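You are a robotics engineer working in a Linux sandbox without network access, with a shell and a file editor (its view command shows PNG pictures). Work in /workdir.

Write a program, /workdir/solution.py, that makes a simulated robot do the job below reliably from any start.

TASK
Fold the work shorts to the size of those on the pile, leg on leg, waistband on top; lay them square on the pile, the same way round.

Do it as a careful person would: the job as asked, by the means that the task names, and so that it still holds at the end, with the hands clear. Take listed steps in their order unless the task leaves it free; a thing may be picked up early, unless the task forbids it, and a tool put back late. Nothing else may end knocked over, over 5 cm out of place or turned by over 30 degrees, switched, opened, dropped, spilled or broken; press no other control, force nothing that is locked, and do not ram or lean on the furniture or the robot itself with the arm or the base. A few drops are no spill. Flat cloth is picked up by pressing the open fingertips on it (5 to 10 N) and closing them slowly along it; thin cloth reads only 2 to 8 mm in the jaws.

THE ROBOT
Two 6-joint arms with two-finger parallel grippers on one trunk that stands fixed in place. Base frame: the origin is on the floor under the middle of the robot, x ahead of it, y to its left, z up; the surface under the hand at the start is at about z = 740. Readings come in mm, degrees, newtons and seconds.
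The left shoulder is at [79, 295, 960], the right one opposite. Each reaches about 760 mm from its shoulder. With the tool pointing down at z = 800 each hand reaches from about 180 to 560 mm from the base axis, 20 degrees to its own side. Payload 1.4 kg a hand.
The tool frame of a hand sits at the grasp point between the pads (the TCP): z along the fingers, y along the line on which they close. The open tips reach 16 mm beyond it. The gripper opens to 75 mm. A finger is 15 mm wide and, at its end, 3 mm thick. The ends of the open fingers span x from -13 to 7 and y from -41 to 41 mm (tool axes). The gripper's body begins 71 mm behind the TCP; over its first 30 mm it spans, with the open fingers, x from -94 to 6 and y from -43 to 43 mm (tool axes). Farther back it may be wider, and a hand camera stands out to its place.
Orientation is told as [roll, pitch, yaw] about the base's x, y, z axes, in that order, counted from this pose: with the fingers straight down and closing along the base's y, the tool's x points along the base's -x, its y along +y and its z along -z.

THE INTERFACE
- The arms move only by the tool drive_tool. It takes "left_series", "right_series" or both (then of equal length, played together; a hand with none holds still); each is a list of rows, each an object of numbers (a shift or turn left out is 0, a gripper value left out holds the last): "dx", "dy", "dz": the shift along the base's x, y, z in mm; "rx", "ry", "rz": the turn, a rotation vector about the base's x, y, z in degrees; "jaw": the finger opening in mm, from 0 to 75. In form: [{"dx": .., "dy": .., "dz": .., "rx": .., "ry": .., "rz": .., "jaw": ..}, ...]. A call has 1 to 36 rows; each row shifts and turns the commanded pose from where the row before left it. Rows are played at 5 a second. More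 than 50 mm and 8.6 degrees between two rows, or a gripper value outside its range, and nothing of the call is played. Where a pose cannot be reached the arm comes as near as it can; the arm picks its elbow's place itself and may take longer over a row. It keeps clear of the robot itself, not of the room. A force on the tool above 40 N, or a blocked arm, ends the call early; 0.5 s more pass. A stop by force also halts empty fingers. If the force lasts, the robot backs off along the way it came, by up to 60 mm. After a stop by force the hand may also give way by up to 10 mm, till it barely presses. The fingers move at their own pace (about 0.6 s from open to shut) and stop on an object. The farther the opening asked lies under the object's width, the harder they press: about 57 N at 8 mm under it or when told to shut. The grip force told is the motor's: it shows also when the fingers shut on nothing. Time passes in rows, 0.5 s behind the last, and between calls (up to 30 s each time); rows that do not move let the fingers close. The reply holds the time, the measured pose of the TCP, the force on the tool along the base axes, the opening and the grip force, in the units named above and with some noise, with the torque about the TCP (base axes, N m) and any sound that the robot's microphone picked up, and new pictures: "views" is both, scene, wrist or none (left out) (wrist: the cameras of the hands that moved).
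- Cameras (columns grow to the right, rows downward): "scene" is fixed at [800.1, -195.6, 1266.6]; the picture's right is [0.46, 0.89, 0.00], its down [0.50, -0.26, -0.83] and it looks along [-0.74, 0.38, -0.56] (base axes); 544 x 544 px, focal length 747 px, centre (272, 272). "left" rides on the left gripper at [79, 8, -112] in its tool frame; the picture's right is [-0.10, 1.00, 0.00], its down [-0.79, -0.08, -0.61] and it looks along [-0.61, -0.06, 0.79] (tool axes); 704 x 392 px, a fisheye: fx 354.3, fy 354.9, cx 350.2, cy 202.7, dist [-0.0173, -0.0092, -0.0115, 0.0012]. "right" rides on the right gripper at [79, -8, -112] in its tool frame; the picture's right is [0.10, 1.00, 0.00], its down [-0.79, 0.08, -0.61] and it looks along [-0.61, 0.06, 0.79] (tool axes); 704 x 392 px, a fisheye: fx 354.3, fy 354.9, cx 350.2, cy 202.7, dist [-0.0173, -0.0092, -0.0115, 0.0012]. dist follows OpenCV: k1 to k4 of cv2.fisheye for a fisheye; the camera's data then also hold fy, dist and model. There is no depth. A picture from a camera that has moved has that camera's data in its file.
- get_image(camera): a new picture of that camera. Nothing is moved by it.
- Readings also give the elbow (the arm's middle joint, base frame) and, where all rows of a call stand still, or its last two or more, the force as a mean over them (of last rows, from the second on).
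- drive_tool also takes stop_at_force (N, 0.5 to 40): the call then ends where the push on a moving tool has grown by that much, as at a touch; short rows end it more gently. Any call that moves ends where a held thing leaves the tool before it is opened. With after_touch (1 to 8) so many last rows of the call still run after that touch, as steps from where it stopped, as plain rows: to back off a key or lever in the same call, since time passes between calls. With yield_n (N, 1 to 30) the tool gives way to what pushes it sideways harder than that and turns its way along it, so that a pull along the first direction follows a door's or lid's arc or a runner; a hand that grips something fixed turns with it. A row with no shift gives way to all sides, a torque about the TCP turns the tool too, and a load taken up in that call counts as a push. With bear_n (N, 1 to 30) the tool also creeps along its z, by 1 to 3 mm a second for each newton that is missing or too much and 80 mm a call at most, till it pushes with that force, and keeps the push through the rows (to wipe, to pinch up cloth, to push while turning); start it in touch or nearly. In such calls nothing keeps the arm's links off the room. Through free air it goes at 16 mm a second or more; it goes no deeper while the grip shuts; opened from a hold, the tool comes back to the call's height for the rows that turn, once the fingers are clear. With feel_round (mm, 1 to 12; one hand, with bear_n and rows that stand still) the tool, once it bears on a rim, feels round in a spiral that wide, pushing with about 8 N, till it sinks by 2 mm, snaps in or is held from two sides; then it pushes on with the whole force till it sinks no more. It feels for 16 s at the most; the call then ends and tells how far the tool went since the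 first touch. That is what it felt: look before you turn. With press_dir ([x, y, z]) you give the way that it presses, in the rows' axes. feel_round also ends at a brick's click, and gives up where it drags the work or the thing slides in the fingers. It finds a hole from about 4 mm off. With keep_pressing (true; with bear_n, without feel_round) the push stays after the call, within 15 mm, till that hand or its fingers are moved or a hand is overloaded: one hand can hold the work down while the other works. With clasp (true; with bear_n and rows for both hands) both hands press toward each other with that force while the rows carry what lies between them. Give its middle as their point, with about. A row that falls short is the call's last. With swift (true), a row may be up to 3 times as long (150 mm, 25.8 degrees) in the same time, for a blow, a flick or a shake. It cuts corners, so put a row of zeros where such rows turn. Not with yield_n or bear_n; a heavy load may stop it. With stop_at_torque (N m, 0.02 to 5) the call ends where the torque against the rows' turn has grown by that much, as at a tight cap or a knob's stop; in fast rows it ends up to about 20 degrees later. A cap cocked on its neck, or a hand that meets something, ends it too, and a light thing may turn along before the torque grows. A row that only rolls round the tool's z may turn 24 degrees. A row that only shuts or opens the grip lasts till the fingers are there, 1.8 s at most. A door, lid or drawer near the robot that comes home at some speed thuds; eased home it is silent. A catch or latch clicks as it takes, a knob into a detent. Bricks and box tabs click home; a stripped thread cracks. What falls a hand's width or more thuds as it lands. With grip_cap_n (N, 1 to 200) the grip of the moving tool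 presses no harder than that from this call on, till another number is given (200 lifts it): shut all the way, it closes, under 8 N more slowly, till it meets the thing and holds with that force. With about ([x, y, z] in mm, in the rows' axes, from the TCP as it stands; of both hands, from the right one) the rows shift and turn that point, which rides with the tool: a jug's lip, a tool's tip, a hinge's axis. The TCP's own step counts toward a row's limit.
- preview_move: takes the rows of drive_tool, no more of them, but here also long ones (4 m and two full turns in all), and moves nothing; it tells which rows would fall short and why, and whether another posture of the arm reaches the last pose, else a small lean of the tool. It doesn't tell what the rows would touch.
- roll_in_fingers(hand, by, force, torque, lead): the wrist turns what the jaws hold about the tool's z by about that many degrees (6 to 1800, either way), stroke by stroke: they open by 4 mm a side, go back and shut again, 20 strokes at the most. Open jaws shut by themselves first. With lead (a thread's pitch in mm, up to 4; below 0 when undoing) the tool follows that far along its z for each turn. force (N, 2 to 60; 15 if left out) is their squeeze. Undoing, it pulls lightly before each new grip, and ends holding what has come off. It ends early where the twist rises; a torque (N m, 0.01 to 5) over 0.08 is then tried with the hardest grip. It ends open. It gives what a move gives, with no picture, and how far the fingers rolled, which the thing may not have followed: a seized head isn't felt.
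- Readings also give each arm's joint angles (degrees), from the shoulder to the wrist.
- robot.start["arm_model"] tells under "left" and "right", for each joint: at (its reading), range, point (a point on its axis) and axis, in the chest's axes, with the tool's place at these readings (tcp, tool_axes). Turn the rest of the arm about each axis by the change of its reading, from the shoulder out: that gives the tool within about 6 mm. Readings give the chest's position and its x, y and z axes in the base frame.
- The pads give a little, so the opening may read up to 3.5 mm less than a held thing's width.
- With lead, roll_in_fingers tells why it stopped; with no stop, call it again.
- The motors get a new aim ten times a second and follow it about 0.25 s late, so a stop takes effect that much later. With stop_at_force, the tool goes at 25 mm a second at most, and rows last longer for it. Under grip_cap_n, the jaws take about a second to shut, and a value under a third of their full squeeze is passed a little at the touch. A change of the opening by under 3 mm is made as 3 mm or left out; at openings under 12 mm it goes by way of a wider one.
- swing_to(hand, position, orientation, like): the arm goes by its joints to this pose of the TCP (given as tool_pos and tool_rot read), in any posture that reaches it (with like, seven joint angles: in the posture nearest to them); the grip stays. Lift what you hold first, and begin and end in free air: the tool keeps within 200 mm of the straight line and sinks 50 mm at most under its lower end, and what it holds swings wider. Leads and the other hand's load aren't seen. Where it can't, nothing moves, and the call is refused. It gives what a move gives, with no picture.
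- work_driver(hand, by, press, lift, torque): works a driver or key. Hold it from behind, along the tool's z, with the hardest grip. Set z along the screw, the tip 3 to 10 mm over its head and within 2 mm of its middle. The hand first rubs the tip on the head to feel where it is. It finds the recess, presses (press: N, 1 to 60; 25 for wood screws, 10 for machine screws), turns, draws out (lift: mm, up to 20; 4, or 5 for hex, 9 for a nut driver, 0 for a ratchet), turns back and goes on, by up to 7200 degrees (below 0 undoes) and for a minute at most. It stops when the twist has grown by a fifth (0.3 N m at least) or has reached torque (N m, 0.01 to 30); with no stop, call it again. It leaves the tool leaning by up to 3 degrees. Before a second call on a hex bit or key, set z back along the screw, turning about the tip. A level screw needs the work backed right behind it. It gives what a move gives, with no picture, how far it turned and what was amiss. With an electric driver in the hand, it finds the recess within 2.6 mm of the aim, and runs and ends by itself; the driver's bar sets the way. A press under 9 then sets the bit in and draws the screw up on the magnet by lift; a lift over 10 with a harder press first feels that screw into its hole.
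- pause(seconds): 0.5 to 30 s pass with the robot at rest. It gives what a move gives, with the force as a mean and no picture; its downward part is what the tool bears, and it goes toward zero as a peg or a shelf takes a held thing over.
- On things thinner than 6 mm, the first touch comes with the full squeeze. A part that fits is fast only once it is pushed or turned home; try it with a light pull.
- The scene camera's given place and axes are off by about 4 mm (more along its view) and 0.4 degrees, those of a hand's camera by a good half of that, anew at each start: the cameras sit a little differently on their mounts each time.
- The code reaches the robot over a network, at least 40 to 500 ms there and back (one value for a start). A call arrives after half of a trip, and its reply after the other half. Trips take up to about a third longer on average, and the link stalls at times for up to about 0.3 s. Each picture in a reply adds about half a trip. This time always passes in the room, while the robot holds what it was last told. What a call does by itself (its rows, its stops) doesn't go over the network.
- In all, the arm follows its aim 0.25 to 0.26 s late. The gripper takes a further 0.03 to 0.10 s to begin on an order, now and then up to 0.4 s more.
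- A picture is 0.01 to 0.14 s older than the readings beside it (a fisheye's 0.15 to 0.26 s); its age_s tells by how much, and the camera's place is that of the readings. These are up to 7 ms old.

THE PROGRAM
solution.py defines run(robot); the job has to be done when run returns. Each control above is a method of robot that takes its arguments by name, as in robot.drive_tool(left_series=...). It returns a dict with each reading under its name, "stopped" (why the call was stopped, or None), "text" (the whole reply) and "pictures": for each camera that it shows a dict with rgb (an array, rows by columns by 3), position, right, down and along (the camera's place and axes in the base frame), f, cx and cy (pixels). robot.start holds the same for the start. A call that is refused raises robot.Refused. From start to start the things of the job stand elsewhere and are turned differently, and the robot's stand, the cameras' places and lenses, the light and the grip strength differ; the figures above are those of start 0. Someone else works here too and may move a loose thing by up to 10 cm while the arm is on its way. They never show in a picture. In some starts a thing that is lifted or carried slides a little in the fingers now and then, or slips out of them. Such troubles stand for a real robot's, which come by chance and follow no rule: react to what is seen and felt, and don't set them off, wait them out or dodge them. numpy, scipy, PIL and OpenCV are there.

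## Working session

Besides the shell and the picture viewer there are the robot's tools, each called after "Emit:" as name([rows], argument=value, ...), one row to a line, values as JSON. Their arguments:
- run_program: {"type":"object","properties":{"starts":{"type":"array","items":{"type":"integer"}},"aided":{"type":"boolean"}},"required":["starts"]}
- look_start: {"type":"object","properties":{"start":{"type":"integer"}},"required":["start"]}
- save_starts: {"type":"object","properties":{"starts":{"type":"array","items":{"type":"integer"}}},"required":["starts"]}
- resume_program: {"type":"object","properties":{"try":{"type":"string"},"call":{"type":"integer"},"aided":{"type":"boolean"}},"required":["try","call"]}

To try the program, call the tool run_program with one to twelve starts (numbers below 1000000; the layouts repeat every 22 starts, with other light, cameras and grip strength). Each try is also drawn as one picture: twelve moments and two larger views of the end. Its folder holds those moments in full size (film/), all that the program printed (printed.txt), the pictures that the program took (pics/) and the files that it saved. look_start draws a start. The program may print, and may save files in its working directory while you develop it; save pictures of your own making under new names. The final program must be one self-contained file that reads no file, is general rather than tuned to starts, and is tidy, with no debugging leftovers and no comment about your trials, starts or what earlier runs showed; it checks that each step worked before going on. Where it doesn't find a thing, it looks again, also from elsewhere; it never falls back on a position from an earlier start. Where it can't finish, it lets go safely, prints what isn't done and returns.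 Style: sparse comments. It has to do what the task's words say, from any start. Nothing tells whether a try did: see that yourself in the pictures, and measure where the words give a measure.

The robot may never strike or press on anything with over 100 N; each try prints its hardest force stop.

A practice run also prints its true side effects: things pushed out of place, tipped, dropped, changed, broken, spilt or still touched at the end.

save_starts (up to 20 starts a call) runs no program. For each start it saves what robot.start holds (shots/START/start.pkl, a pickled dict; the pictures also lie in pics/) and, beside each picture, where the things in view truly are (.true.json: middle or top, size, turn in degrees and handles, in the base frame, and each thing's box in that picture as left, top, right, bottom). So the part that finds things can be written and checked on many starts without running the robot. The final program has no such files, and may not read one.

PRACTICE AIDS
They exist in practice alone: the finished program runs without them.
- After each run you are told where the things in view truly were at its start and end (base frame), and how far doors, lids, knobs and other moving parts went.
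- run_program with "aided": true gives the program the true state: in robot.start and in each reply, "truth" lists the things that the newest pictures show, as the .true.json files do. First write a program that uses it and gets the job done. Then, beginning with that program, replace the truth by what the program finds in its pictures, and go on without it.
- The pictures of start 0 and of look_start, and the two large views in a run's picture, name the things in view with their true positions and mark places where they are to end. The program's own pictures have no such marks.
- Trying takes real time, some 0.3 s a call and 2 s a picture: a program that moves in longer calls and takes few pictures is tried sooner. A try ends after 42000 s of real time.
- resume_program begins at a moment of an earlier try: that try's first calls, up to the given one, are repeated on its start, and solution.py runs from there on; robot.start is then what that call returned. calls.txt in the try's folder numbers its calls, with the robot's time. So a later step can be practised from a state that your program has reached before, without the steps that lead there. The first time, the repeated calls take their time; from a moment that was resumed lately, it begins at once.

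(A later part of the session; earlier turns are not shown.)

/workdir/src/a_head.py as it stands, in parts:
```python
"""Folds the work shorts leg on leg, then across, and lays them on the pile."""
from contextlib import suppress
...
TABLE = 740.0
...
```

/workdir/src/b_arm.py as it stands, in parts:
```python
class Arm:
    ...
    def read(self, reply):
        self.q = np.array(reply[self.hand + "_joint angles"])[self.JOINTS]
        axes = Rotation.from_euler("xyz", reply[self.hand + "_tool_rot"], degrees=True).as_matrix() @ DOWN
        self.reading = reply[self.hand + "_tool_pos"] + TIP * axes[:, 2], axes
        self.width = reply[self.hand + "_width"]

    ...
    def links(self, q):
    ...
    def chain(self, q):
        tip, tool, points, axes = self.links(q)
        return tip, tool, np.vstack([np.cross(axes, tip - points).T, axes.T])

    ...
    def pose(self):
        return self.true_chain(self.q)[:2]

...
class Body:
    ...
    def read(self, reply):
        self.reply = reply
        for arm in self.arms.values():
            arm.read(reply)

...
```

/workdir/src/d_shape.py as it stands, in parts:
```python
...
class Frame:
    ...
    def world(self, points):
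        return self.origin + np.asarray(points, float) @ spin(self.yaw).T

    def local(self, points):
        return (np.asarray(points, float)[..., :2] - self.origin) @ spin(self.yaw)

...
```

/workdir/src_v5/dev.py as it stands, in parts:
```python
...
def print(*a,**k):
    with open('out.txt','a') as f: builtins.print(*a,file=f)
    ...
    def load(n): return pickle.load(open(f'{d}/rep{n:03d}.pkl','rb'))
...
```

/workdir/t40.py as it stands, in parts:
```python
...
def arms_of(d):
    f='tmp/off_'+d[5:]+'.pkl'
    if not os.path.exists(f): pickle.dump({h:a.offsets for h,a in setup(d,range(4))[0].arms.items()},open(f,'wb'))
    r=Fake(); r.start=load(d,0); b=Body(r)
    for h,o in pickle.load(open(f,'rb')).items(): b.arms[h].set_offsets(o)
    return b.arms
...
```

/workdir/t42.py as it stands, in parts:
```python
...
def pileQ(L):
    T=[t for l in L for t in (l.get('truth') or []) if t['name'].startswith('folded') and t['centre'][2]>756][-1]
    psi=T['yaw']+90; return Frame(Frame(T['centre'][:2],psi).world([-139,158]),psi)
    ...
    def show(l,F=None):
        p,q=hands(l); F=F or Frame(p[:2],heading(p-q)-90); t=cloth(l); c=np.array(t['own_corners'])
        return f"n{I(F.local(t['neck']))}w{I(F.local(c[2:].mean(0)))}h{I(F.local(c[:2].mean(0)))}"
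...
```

```bash
cd /workdir && cat > t51.py <<'E'
exec(open('t42.py').read().split("if __name__=='__main__':\n for")[0])
np.set_printoptions(precision=2,suppress=True,linewidth=220)
import matplotlib; matplotlib.use('Agg')
E
python3 t51.py 2>&1 | tail -1; cat > t51.py <<'E'
exec(open('t42.py').read().split("if __name__=='__main__':\n for")[0])
np.set_printoptions(precision=2,suppress=True,linewidth=220)
D=[]
for n,d in enumerate(sys.argv[1:]):
    L=pickle.load(open(d+'/log.pkl','rb')); A=arms_of(d)
    for l in L:
        if l['stopped'] or 'out of reach' in l['text']: break
        for h in l['series']:
            if 'dx' not in l['series'][h][0] or len(l['series'][h])<4: continue
            a=A[h]; a.read(l); g,c,push=l['st'][h]
            if a.pose()[0][2]<TABLE+35: continue
            lead=c-g-a.chain(g)[2][:3].T@push/1000/a.STIFFNESS
            tip,tool,P,ax=a.links(a.q); r=lambda p:np.linalg.norm(p[:2]-a.base)
            D.append(np.r_[n,h=='left',l[h+'_width']<12,lead/a.DEAD_BAND,g+lead-a.q,r(P[2])-r(P[1]),r(P[3])-r(P[2]),r(tip)-r(P[3]),a.q])
D=np.array(D); np.save('tmp/fric.npy',D); print(D.shape)
im=np.full((800,1500,3),255,np.uint8)
for j in range(6):
    x=[D[:,15:18].sum(1),D[:,15:17].sum(1)+.5*D[:,17],D[:,16]+.5*D[:,17]+100,D[:,17]*2+250,D[:,22]*4,D[:,23]*2.5+300][j]
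    ox,oy=(j%3)*500,(j//3)*400+200
    for k in range(-3,4): cv2.line(im,(ox,oy-k*60),(ox+490,oy-k*60),(200,200,200) if k else (0,0,0))
    for k in range(0,700,100): cv2.line(im,(ox+int(k*.7),oy-180),(ox+int(k*.7),oy+180),(220,220,220))
    for xi,row in zip(x,D):
        if abs(row[3+j])<.95: continue
        col=((0,0,255) if not row[2] else (0,160,255)) if row[3+j]>0 else ((255,0,0) if not row[2] else (200,200,0))
        cv2.circle(im,(ox+int(xi*.7),oy-int(row[9+j]*60)),2,col,-1)
cv2.imwrite('tmp/a.png',im)
E
python3 t51.py runs/028_* runs/022_* runs/021_*
```

```text
ModuleNotFoundError: No module named 'matplotlib'
(1676, 24)
```

View /workdir/tmp/a.png

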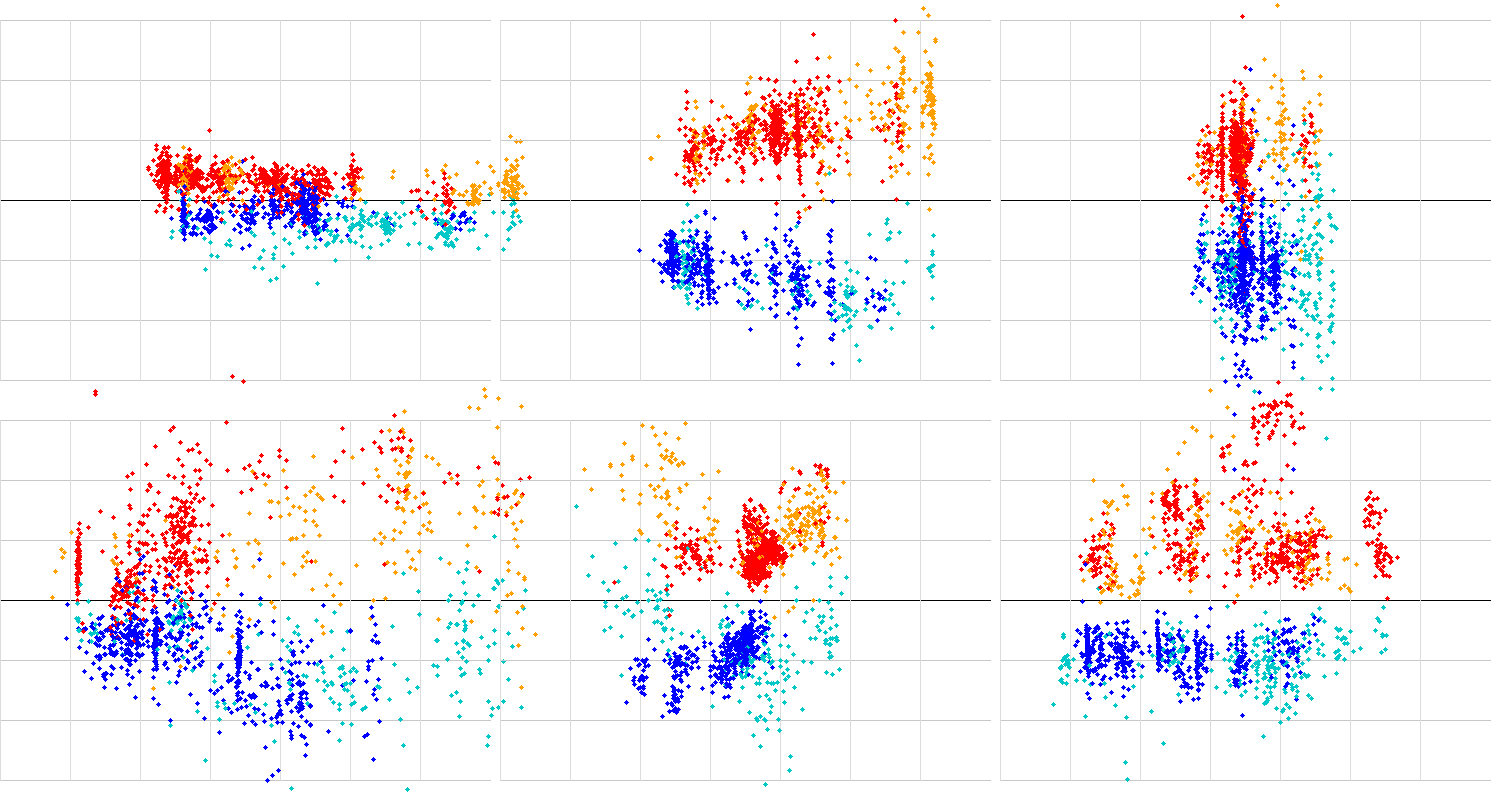

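```bash
cd /workdir && cat t43.py; python3 t43.py runs/028_* | cut -c1-250; python3 t42.py runs/028_* | cut -c1-330; python3 - <<'E'
import numpy as np
np.set_printoptions(precision=4,suppress=True)
D=np.load('/workdir/tmp/fric.npy')
from scipy.optimize import least_squares
for j,X in [(0,[]),(1,[D[:,15],D[:,16],D[:,17]]),(1,[D[:,15:18].sum(1)]),(2,[D[:,16]+D[:,17]]),(3,[np.abs(D[:,17]+30)]),(3,[np.abs(D[:,17])]),(4,[]),(5,[])]:
    m=np.abs(D[:,3+j])>.95; s=np.sign(D[:,3+j]); A=np.c_[tuple([np.ones(len(D))]+X)]; M=np.c_[A*s[:,None],A][m]; y=D[m,9+j]
    r=least_squares(lambda x:M@x-y,np.zeros(M.shape[1]),loss='soft_l1',f_scale=.3); print(j,r.x,np.std(r.fun).round(2))
    if j==1 and len(X)==1:
        print([round(np.median((y*s[m]/(A[m]@r.x[:2]))[(D[m,0]==n)&(D[m,1]==h)]),1) for n in np.unique(D[m,0]) for h in (0,1)])
E
```

```text
exec(open('t42.py').read().split("if __name__=='__main__':\n for")[0])
for d in sys.argv[1:]:
    L=pickle.load(open(d+'/log.pkl','rb')); A=arms_of(d)
    ks=[i for i,l in enumerate(L) if jawrows(l,'left')==[20,35]]
    if not ks: continue
    k=ks[0]; e=[i for i,l in enumerate(L) if jawrows(l,'right')==[20,35]][0]; Q=pileQ(L); out=[]
    for i in (k-4,k-3,k-2,k-1,e-1):
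        l=L[i]
        for a in A.values(): a.read(l)
        g={h:A[h].true_chain(l['st'][h][0])[0] for h in HANDS}
        F=Frame(g['left'][:2],heading(g['left']-g['right'])-90) if i<k else Q
        s=''.join(h[0].upper()+I(np.r_[F.local(A[h].pose()[0])-F.local(g[h]),A[h].pose()[0][2]-g[h][2]]) for h in (HANDS if i<k else ['right']))
        t=cloth(l); out.append(s+' n'+I(F.local(t['neck'])))
    print(d[14:],' | '.join(out))
177 L[-2,3,-3]R[2,8,7] n[87,12] | L[-4,1,7]R[4,1,-1] n[131,60] | L[5,4,0]R[6,2,9] n[220,54] | L[-2,3,-14]R[2,11,-7] n[200,83] | R[5,12,-9] n[277,0]
179 L[1,2,3]R[1,7,9] n[67,-8] | L[1,-1,16]R[2,1,-1] n[157,12] | L[13,-3,9]R[6,4,7] n[242,26] | L[2,1,2]R[4,12,-2] n[221,60] | R[2,0,2] n[270,-4]
182 L[-7,0,8]R[-2,2,5] n[49,33] | L[-3,-5,-8]R[-2,4,-3] n[151,48] | L[5,1,5]R[0,2,0] n[231,36] | L[3,0,5]R[1,1,0] n[229,37] | R[0,1,0] n[280,-4]
185 L[1,0,8]R[3,8,6] n[96,4] | L[1,-2,-5]R[0,1,-7] n[147,44] | L[3,-1,6]R[5,0,10] n[220,49] | L[-2,0,-13]R[2,9,-4] n[212,74] | R[3,12,-2] n[290,-14]
186 L[2,4,0]R[0,7,1] n[101,-25] | L[0,1,13]R[1,1,4] n[118,37] | L[9,-3,11]R[4,5,9] n[206,48] | L[2,1,12]R[3,7,-2] n[185,79] | R[1,2,-5] n[253,-1]
187 L[-1,0,6]R[0,5,3] n[75,8] | L[-2,-2,16]R[4,1,2] n[147,13] | L[4,2,-1]R[5,2,10] n[240,11] | L[-1,-2,5]R[4,10,-3] n[227,38] | R[6,12,-5] n[289,-46]
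188 L[-4,-2,12]R[-2,-1,2] n[63,24] | L[-3,-2,-10]R[-1,3,-5] n[154,51] | L[4,1,7]R[6,-1,1] n[226,56] | L[6,4,-5]R[4,7,-1] n[217,72] | R[-4,5,-3] n[278,-3]
191 L[-3,-2,0]R[-3,0,10] n[89,7] | L[2,-3,15]R[1,3,-4] n[184,17] | L[14,-1,16]R[3,2,5] n[251,16] | L[6,-3,13]R[1,12,-2] n[218,64] | R[1,2,2] n[293,-30]
194 L[-6,2,7]R[-3,3,2] n[64,20] | L[0,1,-4]R[3,2,-4] n[137,35] | L[9,1,6]R[3,3,-3] n[226,37] | L[-2,4,-14]R[1,8,-5] n[209,58] | R[0,0,1] n[275,-15]
195 L[-3,2,6]R[3,9,6] n[116,-39] | L[0,-2,17]R[1,-2,9] n[140,32] | L[3,3,4]R[2,2,7] n[231,28] | L[5,0,3]R[0,9,-1] n[220,50] | R[0,2,3] n[280,-20]
196 L[-4,-2,6]R[-1,3,8] n[82,14] | L[-2,-2,18]R[3,0,15] n[109,39] | L[5,1,4]R[2,3,-4] n[216,40] | L[2,-1,2]R[2,11,-3] n[206,60] | R[3,5,-3] n[267,-17]
197 L[-2,1,8]R[-2,3,7] n[85,2] | L[-2,-2,5]R[3,0,10] n[129,37] | L[1,4,-3]R[6,1,1] n[226,37] | L[0,-3,10]R[4,7,-5] n[216,51] | R[4,13,-7] n[285,-18]
028 177 1 grip s218 n[220,49]w[241,-140]h[-178,-278] | L[164,108,799]R[270,-83,807] 29d n[215,49]w[237,-138]h[147,-269] | L[159,105,784]R[141,-102,791] -5d n[204,76]w[235,-111]h[163,-249] | R[29,-261] n[277,0]w[282,-187]h[201,-314]
028 179 3 grip s218 n[252,28]w[265,-149]h[-181,-296] | L[112,20,807]R[254,-135,805] 42d n[228,37]w[242,-140]h[145,-272] | L[103,14,800]R[81,-191,796] -6d n[220,57]w[234,-120]h[166,-244] | R[23,-253] n[269,-4]w[273,-182]h[188,-303]
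028 182 6 grip s221 n[253,42]w[270,-137]h[-196,-292] | L[107,24,805]R[97,-194,799] -3d n[224,40]w[237,-139]h[159,-275] | L[105,23,804]R[98,-196,800] -2d n[225,39]w[237,-140]h[158,-276] | R[33,-259] n[280,-4]w[282,-185]h[195,-317]
028 185 9 grip s218 n[251,46]w[267,-140]h[-187,-288] | L[153,110,804]R[305,-43,809] 45d n[217,47]w[232,-139]h[131,-285] | L[148,108,786]R[128,-98,795] -5d n[216,69]w[236,-118]h[160,-254] | R[25,-259] n[286,-14]w[278,-201]h[182,-321]
028 186 10 grip s199 n[232,40]w[250,-141]h[-156,-287] | L[119,32,809]R[267,-88,807] 51d n[195,56]w[226,-124]h[101,-261] | L[114,27,810]R[92,-164,797] -7d n[183,78]w[216,-103]h[122,-240] | R[22,-249] n[253,-1]w[258,-183]h[147,-305]
028 187 11 grip s208 n[249,22]w[258,-156]h[-179,-285] | L[162,83,797]R[256,-102,808] 27d n[236,7]w[233,-169]h[133,-269] | L[158,77,803]R[143,-117,796] -4d n[230,34]w[229,-143]h[155,-241] | R[27,-248] n[289,-47]w[270,-223]h[181,-310]
028 188 12 grip s219 n[248,47]w[266,-133]h[-188,-297] | L[95,-1,808]R[163,-210,801] 18d n[223,53]w[242,-119]h[117,-266] | L[98,0,795]R[83,-214,799] -4d n[210,71]w[232,-102]h[139,-255] | R[34,-263] n[278,-3]w[277,-178]h[161,-322]
028 191 15 grip s222 n[250,19]w[241,-129]h[-184,-287] | L[106,2,818]R[191,-198,807] 23d n[236,30]w[253,-86]h[179,-144] | L[97,-6,815]R[70,-211,800] -8d n[211,71]w[238,-24]h[191,-83] | R[24,-260] n[294,-29]w[304,-100]h[248,-144]
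028 194 18 grip s210 n[238,37]w[231,-107]h[-174,-287] | L[139,53,804]R[246,-124,795] 31d n[215,42]w[226,-124]h[133,-258] | L[130,52,785]R[111,-153,793] -5d n[212,50]w[220,-118]h[148,-255] | R[28,-249] n[275,-15]w[265,-183]h[173,-311]
028 195 19 grip s221 n[252,36]w[268,-143]h[-198,-293] | L[95,4,803]R[253,-149,806] 46d n[227,27]w[239,-154]h[149,-279] | L[99,-1,802]R[70,-210,798] -8d n[214,55]w[228,-126]h[172,-249] | R[25,-258] n[280,-20]w[273,-202]h[190,-318]
028 196 20 grip s219 n[250,36]w[263,-143]h[-198,-292] | L[134,49,802]R[262,-126,795] 36d n[210,42]w[232,-135]h[131,-259] | L[133,44,801]R[111,-161,796] -6d n[205,61]w[220,-117]h[165,-244] | R[26,-261] n[267,-17]w[266,-196]h[192,-319]
028 197 21 grip s220 n[255,31]w[264,-148]h[-195,-293] | L[101,15,796]R[190,-189,800] 24d n[225,29]w[235,-149]h[146,-278] | L[101,8,809]R[85,-201,794] -5d n[217,50]w[226,-126]h[163,-260] | R[26,-261] n[285,-18]w[272,-198]h[188,-319]
0 [0.3058 0.0318] 0.24
1 [ 0.1273  0.0023  0.0032  0.0007 -0.2227 -0.0002  0.0006  0.0002] 0.39
1 [ 0.6069  0.0015 -0.0836  0.    ] 0.39
[np.float64(1.2), np.float64(1.0), np.float64(1.0), np.float64(1.0), np.float64(0.9), np.float64(0.9), np.float64(1.1), np.float64(0.8), np.float64(1.0), np.float64(1.0), np.float64(1.0), np.float64(0.9), np.float64(1.0), np.float64(1.1), np.float64(1.0), np.float64(1.0), np.float64(1.1), np.float64(1.1), np.float64(0.7), np.float64(1.1), np.float64(1.0), np.float64(0.9), np.float64(1.1), np.float64(0.9), np.float64(0.9), np.float64(0.9), np.float64(1.1), np.float64(0.9), np.float64(1.1), np.float64(0.8), np.float64(1.1), np.float64(0.8), np.float64(1.1), np.float64(1.0), np.float64(1.1), np.float64(1.0), np.float64(1.0), np.float64(1.0), np.float64(0.6), np.float64(0.9), np.float64(0.8), np.float64(1.0), np.float64(1.0), np.float64(1.0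), np.float64(1.0), np.float64(1.0), np.float64(1.0), np.float64(1.0), np.float64(0.9), np.float64(1.0), np.float64(1.1), np.float64(0.8), np.float64(1.0), np.float64(1.0), np.float64(1.0), np.float64(1.0), np.float64(1.1), np.float64(0.9), np.float64(1.0), np.float64(1.0), np.float64(1.0), np.float64(1.0), np.float64(1.0), np.float64(1.1), np.float64(1.2), np.float64(1.0), np.float64(1.0), np.float64(0.9), np.float64(1.0), np.float64(1.0), np.float64(1.2), np.float64(0.9)]
2 [ 0.8612  0.0004 -0.3385  0.0007] 0.63
3 [ 0.6178  0.0041 -0.0203  0.0008] 0.7
3 [0.6772 0.0037 0.0128 0.0006] 0.72
4 [0.8666 0.0493] 0.5
5 [0.9628 0.0422] 0.57
```

```bash
cd /workdir && cat ends.py; cat > ends2.py <<'E'
exec(open('t42.py').read().split("if __name__=='__main__':\n for")[0])
import glob
ims=[]
for d in sys.argv[1:]:
    if not os.path.exists(d+'/end.png'): continue
    L=pickle.load(open(d+'/log.pkl','rb')); Q=pileQ(L); S=1.15
    u,v=np.meshgrid(330-np.arange(int(380*S))/S,45-np.arange(int(405*S))/S,indexing='ij')
    W=Q.world(np.dstack([u,v])); im=cv2.remap(cv2.imread(d+'/end.png'),np.float32(500-W[...,1]),np.float32(850-W[...,0]),cv2.INTER_LINEAR)
    im=np.clip(im*1.4,0,255).astype(np.uint8)
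    P=lambda p:(int((45-p[1])*S),int((330-p[0])*S))
    cv2.rectangle(im,P((0,0)),P((278,-317)),(0,255,0),1)
    t=[t for l in L for t in (l.get('truth') or []) if t['name']=='work shorts'][-1]
    for p,c in zip(Q.local(np.array(t['own_corners']+[t['neck']])),[(0,0,255),(0,160,255),(255,255,0),(255,0,255),(255,255,255)]): cv2.circle(im,P(p),3,c,-1)
    cv2.putText(im,d[14:]+' '+str(int(t['top_z'])),(5,15),0,.5,(0,255,255),1); ims.append(im)
while len(ims)%4: ims.append(ims[0]*0)
cv2.imwrite('tmp/a.png',np.vstack([np.hstack(ims[i:i+4]) for i in range(0,len(ims),4)]))
E
python3 ends2.py runs/028_*; python3 - <<'E'
import pickle
L=pickle.load(open('/workdir/runs/028_start182/log.pkl','rb'))
for l in L[::-1]:
    if l.get('truth'):
        for t in l['truth']: print(t)
        break
E
```

```text
import sys,glob,cv2,numpy as np,os
# ends.py RUN name:y0:y1,... [starts]   one row per name
n=int(sys.argv[1]); W=int(os.environ.get('W',1800))
ds=[f'runs/{n:03d}_start{s}' for s in sys.argv[3:]] or sorted(glob.glob(f'runs/{n:03d}_*'))
rows=[]
for k in range(0,len(ds),6):
 for spec in sys.argv[2].split(','):
  name,y0,y1=spec.split(':'); ims=[]
  for d in ds[k:k+6]:
    im=cv2.imread(f'{d}/{name}.png') if os.path.exists(f'{d}/{name}.png') else np.zeros((750,1350,3),np.uint8)
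    im=im[(70 if int(y0)>0 else 170):730,500-int(y0):500-int(y1)]; sc=min(W/min(len(ds),6)/im.shape[1],1); im=cv2.resize(im,None,fx=sc,fy=sc,interpolation=cv2.INTER_AREA)
    im=np.clip(im*1.3,0,255).astype(np.uint8); cv2.putText(im,d.split('start')[-1]+' '+name,(5,20),0,.6,(0,255,255),2); ims.append(im)
  rows.append(np.hstack(ims))
w=max(r.shape[1] for r in rows)
cv2.imwrite('tmp/a.png',np.vstack([np.pad(r,((0,0),(0,w-r.shape[1]),(0,0))) for r in rows]))
{'name': 'work shorts', 'centre': [309.0, -409.0, 781.0], 'corners': [[192.0, -559.0, 776.0], [385.0, -588.0, 781.0], [457.0, -275.0, 782.0], [201.0, -271.0, 796.0]], 'top_z': 799.0, 'own_corners': [[385.0, -588.0, 781.0], [359.0, -588.0, 771.0], [458.0, -458.0, 794.0], [459.0, -454.0, 774.0]], 'lies_open': 0.31, 'neck': [457.0, -275.0, 782.0]}
{'name': 'folded work shorts', 'centre': [316.0, -429.0, 764.0], 'size': [317.0, 278.0, 16.0], 'yaw': -90.0, 'tilt': 0, 'foot_top_z': [756.0, 772.0]}
{'name': 'folded work shorts', 'centre': [326.0, -423.0, 748.0], 'size': [317.0, 278.0, 16.0], 'yaw': -93.0, 'tilt': 0, 'foot_top_z': [740.0, 756.0]}
```

View /workdir/tmp/a.png

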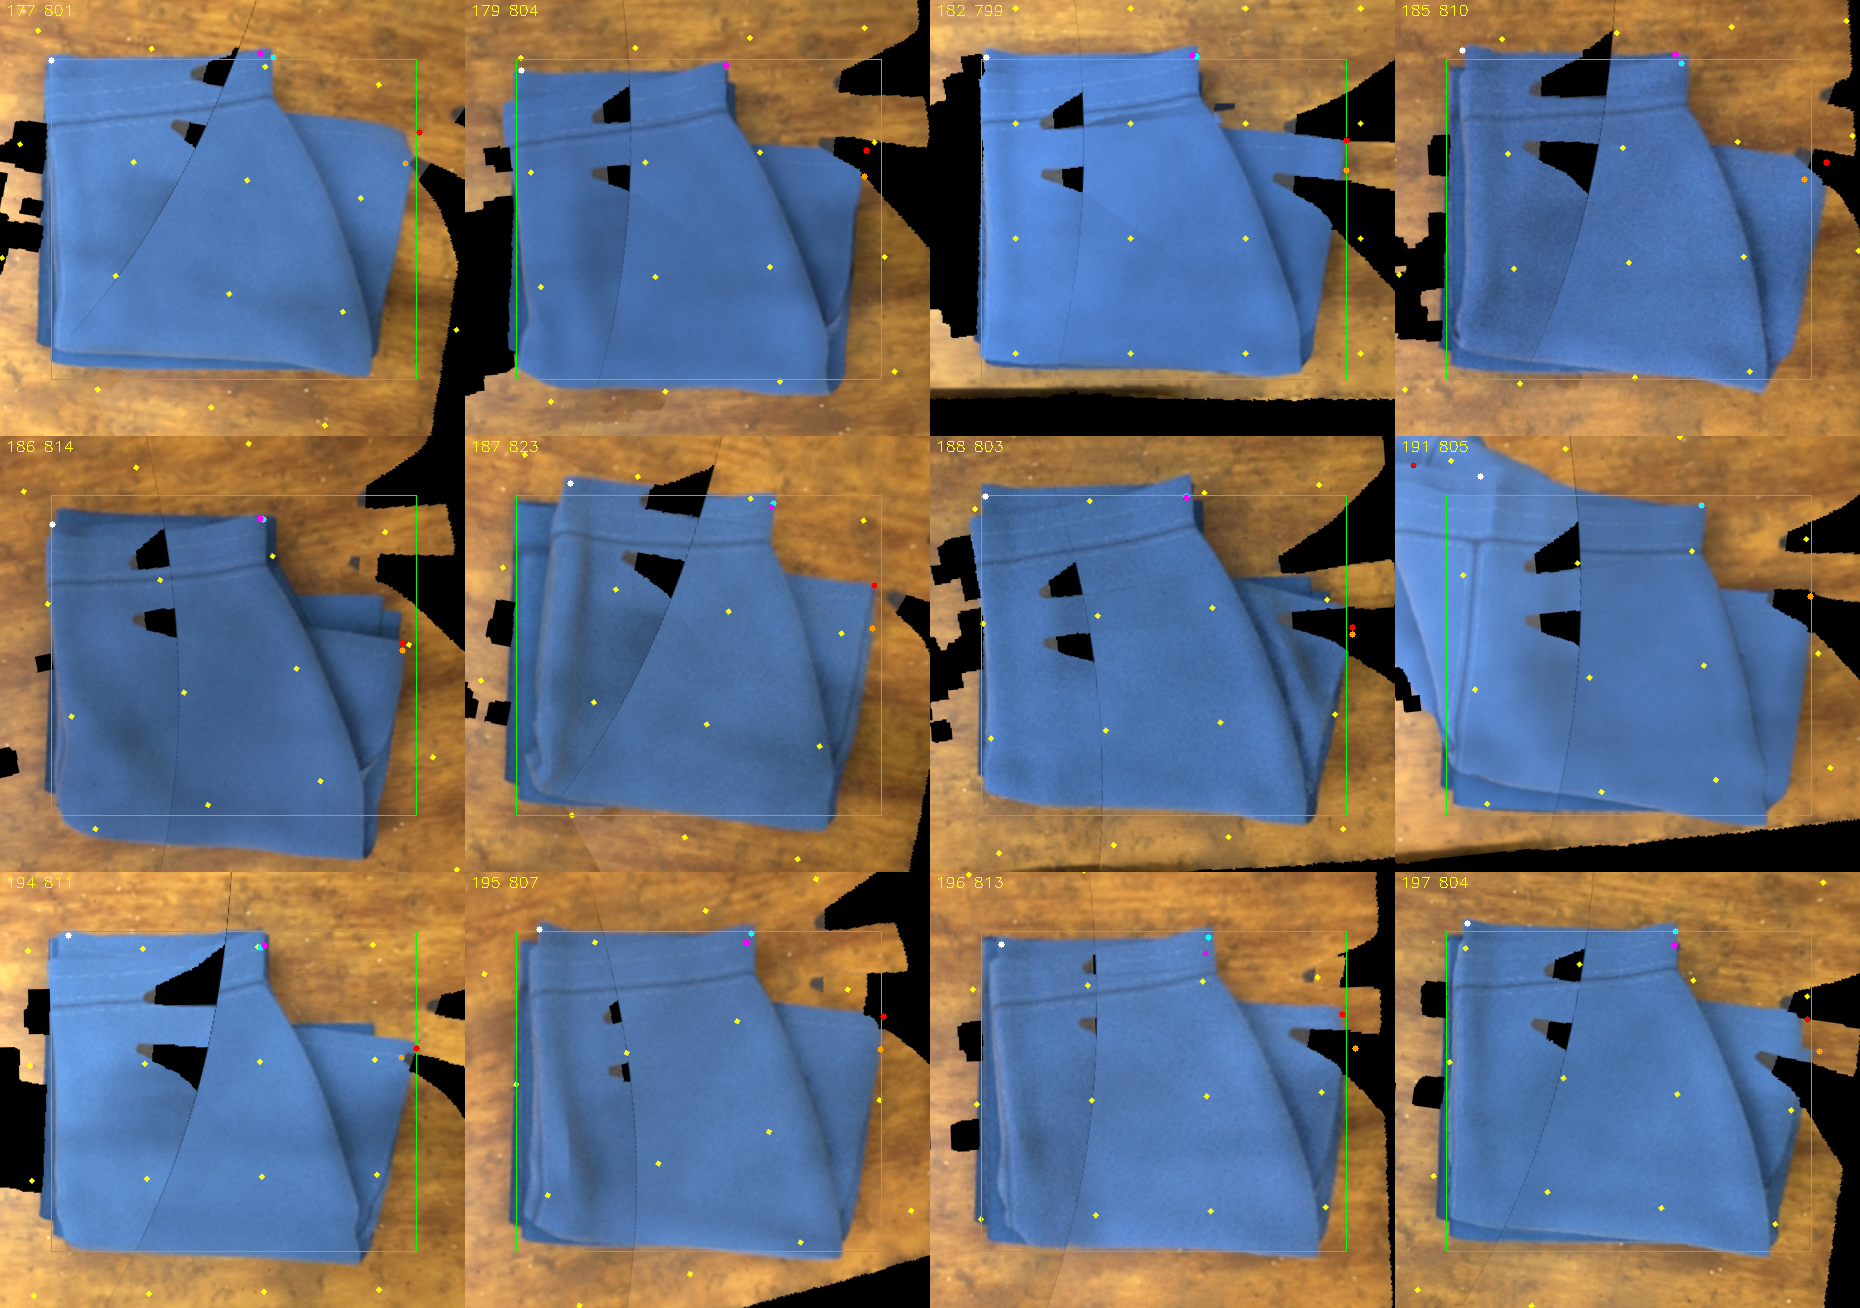

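```bash
cd /workdir && cat t47.py; python3 t47.py runs/028_start{177,179,182,185,186,188,194,195,196,197}; cat dry.py
```

```text
exec(open('t42.py').read().split("if __name__=='__main__':\n for")[0])
import re
D=[]
for n,d in enumerate(sys.argv[1:]):
    L=pickle.load(open(d+'/log.pkl','rb')); A=arms_of(d)
    ks=[i for i,l in enumerate(L) if jawrows(l,'left')==[20,35]]
    if not ks: continue
    k=ks[0]; e=[i for i,l in enumerate(L) if jawrows(l,'right')==[20,35]][0]; Q=pileQ(L); P=[]
    if e-k<4 or d[-3:] in('111','115'): continue
    for i in range(k+1,e):
        l=L[i]; a=A['right']; a.read(l); t=cloth(l); P.append(np.r_[Q.local(a.pose()[0]),Q.local(t['neck']),Q.local(np.array(t['own_corners'])[:2].mean(0)),Q.local(a.true_chain(l['st']['right'][0])[0])])
    l=L[k-1]; g={h:Q.local(A[h].true_chain(l['st'][h][0])[0]) for h in HANDS}; l=L[k-2]; g0={h:Q.local(A[h].true_chain(l['st'][h][0])[0]) for h in HANDS}
    D.append((d[14:],np.array(P),g,heading(g0['left']-g0['right'])-90))
def cart(h,path,T):
    tail=path[0]+spin(h)@[T,0]
    for a,b in zip(path,path[1:]):
        for p in np.linspace(a,b,8)[1:]: tail=p+(tail-p)*T/np.linalg.norm(tail-p)
    return heading(tail-path[-1])
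def res(x): return np.array([cart(heading(P[0,2:4]-P[0,:2])+x[1],P[:,:2],x[0])+x[2]-heading(P[-1,2:4]-P[-1,:2]) for _,P,g,s in D])
f=least_squares(res,[220,0,0]); print(f.x,f.fun,f.fun.std())
def res2(x): return np.array([cart(x[1]+x[3]*(heading(g['left']-g['right'])-90),P[:,6:8],x[0])+x[2]-heading(P[-1,2:4]-P[-1,:2]) for _,P,g,s in D])
f=least_squares(lambda x:np.r_[res2(x),(x[0]-225)/10,x[2]/2],[220,46,0,0]); print(f.x,f.fun,f.fun.std())
for n,P,g,s in D: print(n,round(s),I(P[-1,:2]-P[-1,6:8]),'head',round(heading(P[-1,2:4]-P[-1,:2]),1),round(heading(P[-1,4:6]-P[-1,:2]),1))
for d in sys.argv[1:]:
    m=re.findall(r'PILE \[ *(\S+) +(\S+) *\] (\S+) L (\d+)',open(d+'/out.txt').read())
    if m and '022' in d:
        x,y,a,l=map(float,m[-1]); F=Frame(Frame([x,y],a).world([-l/2,158]),a); Q=pileQ(pickle.load(open(d+'/log.pkl','rb'))); print(d[14:],Q.local(F.world([[30,-262],[270,0]])).ravel(),round(a-Q.yaw,1))
[209.6   8.6  -6.1] [-0.  -1.4 -0.9  0.7 -1.   0.8  0.2  0.5 -0.4  1.5] 0.8846662413140896
[223.8  50.8  -2.5   0.4] [-0.1 -1.4 -0.4  2.6 -2.8 -0.3  0.5  0.8 -1.1  2.8 -0.1 -1.3] 1.537040869544072
177 29 [5,12] head 46.5 -16.8
179 44 [2,0] head 45.3 -16.8
182 -1 [0,1] head 45.9 -19.6
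185 44 [3,12] head 42.7 -20.9
186 52 [1,2] head 47.0 -24.0
188 18 [-4,5] head 46.8 -25.1
194 33 [0,0] head 43.6 -22.8
195 46 [0,2] head 43.0 -19.8
196 37 [3,5] head 45.3 -19.5
197 22 [4,13] head 43.2 -19.6
# kinematic dry run of src/[a-e]: no cloth, no pictures
import sys,pickle,os,glob,json,builtins,inspect
src=''.join(open(f).read() for f in sorted(glob.glob('src/[a-e]_*.py')))
V=int(os.environ.get('V',0)); N=float(os.environ.get('N',0)); FAIL=eval(os.environ.get('FAIL','[]'))
PILES={1:(464,-594,-81),10:(422,-550,-102),17:(410,-508,-93),20:(405,-562,-92),3:(446,-542,-95),4:(412,-527,-80),14:(426,-531,-88),0:(331,-448,-99),2:(338,-514,-86),5:(372,-531,-76),6:(320,-429,-90),7:(433,-532,-96),8:(372,-511,-86),9:(437,-601,-93),11:(457,-582,-79),12:(361,-455,-94),13:(429,-529,-85),15:(315,-536,-96),16:(318,-520,-86),18:(374,-576,-91),19:(350,-551,-106),21:(396,-558,-82)}
for k0 in map(int,sys.argv[1:]):
    G={}; exec(src,G); np=G['np']; k=k0%22; np.set_printoptions(precision=0,suppress=True,linewidth=200); rng=np.random.default_rng(k0); Frame=G['Frame']
    st=pickle.load(open(f'shots/{k}/start.pkl','rb'))
    T=[t for f in glob.glob(f'shots/{k}/**/*.true.json',recursive=True) for t in (lambda j:j if isinstance(j,list) else j.get('things',j.get('truth')))(json.load(open(f))) if t['name']=='work shorts'][0]
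    class R:
        start=st
        class Refused(Exception): pass
    W=dict(o=np.array([T['own_corners'][0][0],T['neck'][1]])+N*rng.normal(size=2)*[2,2],gap=50,n=0,hold=None); wall=T['neck'][1]-765; low=dict(gap=(999,),clear=(999,),wall=(999,),far=(999,),jump=(0,))
    B=G['Body']; play=B.play
    def fplay(s,paths,**o):
        who='/'.join(f'{f.function}:{f.lineno}' for f in inspect.stack()[2:4])
        n=len(next(iter(paths.values()))); w=max([a.width for a in s.arms.values()]+[o.get('jaw') or 0])
        gs=[s.gap({h:paths[h][i] if h in paths else a.goal for h,a in s.arms.items()},w) for i in range(n)]
        cl=min(s.arms[h].clearance(*s.arms[h].true_chain(q)[:2],s.arms[h].width) for h in paths for q in paths[h])
        bl=[s.arms[h].balls(q+s.arms[h].offsets,s.arms[h].width) for h in paths for q in paths[h]]
        wl=min((c[:,1]-r).min() for c,r in bl)-wall; fw=945-max((c[:,0]+r).max() for c,r in bl)
        wr=min(s.arms[h].links(q+s.arms[h].offsets)[2][3,1] for h in paths for q in paths[h])-wall
        for key,v in dict(gap=min(gs),clear=cl,wall=min(wl,wr-75),far=fw).items(): low[key]=min(low[key],(round(v),who))
        if V: print('  play',n,who,'gap',round(min(gs)),round(gs[-1]),'clear',round(cl),'wall',round(wl),round(wr),*[f'{h[0]} {s.arms[h].true_chain(p[-1])[0]}{G["angles_of"](s.arms[h].true_chain(p[-1])[1])}' for h,p in paths.items()])
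        return play(s,paths,**o)
    def drive(s,series,**o):
        for h,rows in series.items():
            a=s.arms[h]; a.q=a.goal.copy()
            for r in rows: a.width=r.get('jaw',a.width)
            if rows[-1].get('jaw')==0:
                W['n']+=1; a.width=2 if W['n'] in FAIL else 5
                if h=='right': W['gap']=10
        return True
    B.play=fplay; B.drive=drive
    J=G['Job']; job=J(R)
    class Sh:
        rim=np.array([[0,-317.],[480,-197],[480,-1],[0,-35]])
        def __init__(s,*a):
            s.frame=Frame(job.centre-[220,0],N*rng.normal()); s.length=479; s.crotch=185; s.flat=1
        def half_width(s,u): return np.interp(u,[0,100,180,200,300,400,450,480],[317,311,295,285,267,223,199,197])
        def between_legs(s,u): return 0,W['gap']
    class Pi:
        found=1; overhang=lambda s,x:np.zeros(4); length=275; height=761; width=316
        def __init__(s,*a):
            if len(a)>3: s.found=0
            s.centre=np.array(PILES[k][:2])+[0,6]+N*rng.normal(size=2)*[2,2]; y=PILES[k][2]+90-1.4; s.frame=Frame(Frame(s.centre,y).world([-137.5,158]),y)
        def beyond(s,p): return np.zeros(300)
        def sights(s,*a): return np.zeros((300,3)),np.ones((300,3))
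        def rim(s,*a): return np.zeros((300,2))
    G['Shorts']=Sh; G['Pile']=Pi; G['cloth_map']=lambda *a:(np.zeros(G['GRID'].shape[:2]),np.zeros(G['GRID'].shape[:2],bool)); G['table_end']=lambda s:wall+N*rng.normal()*5+5
    def calib(s,*a):
        for arm in s.body.arms.values(): arm.set_offsets(N*rng.normal(size=6)*[.4,.3,1,4,2,3.5])
    G['Eyes'].shots=lambda s,*a:[]; G['Eyes'].calibrate=calib
    def patches(*a):
        c=job.half.world([325,-2]) if hasattr(job,'half') else getattr(job,'centre',W['o']+[220,0])
        return [(c[None],Frame([165,145],21).world([[0,-110]]*3+[[479,-110]]*3)),(np.array([PILES[k][:2]],float),np.zeros((2,2)))]
    G['patches']=patches; G['fit_outline']=lambda o,r,f:(Frame([165,145]+N*rng.normal(size=2)*7,21+N*rng.normal()*1.5),1)
    try: job.run()
    except G['Trouble'] as e: print('TROUBLE',e)
    p=getattr(job,'plan',None)
    print('START',k0,W['o'],PILES[k],*(np.round(x) for x in (p.info if p else [])),*[f'{a} {b}' for a,b in low.items() if b[0]<dict(gap=48,clear=4,wall=35,far=30,jump=-1)[a]],flush=True)
```

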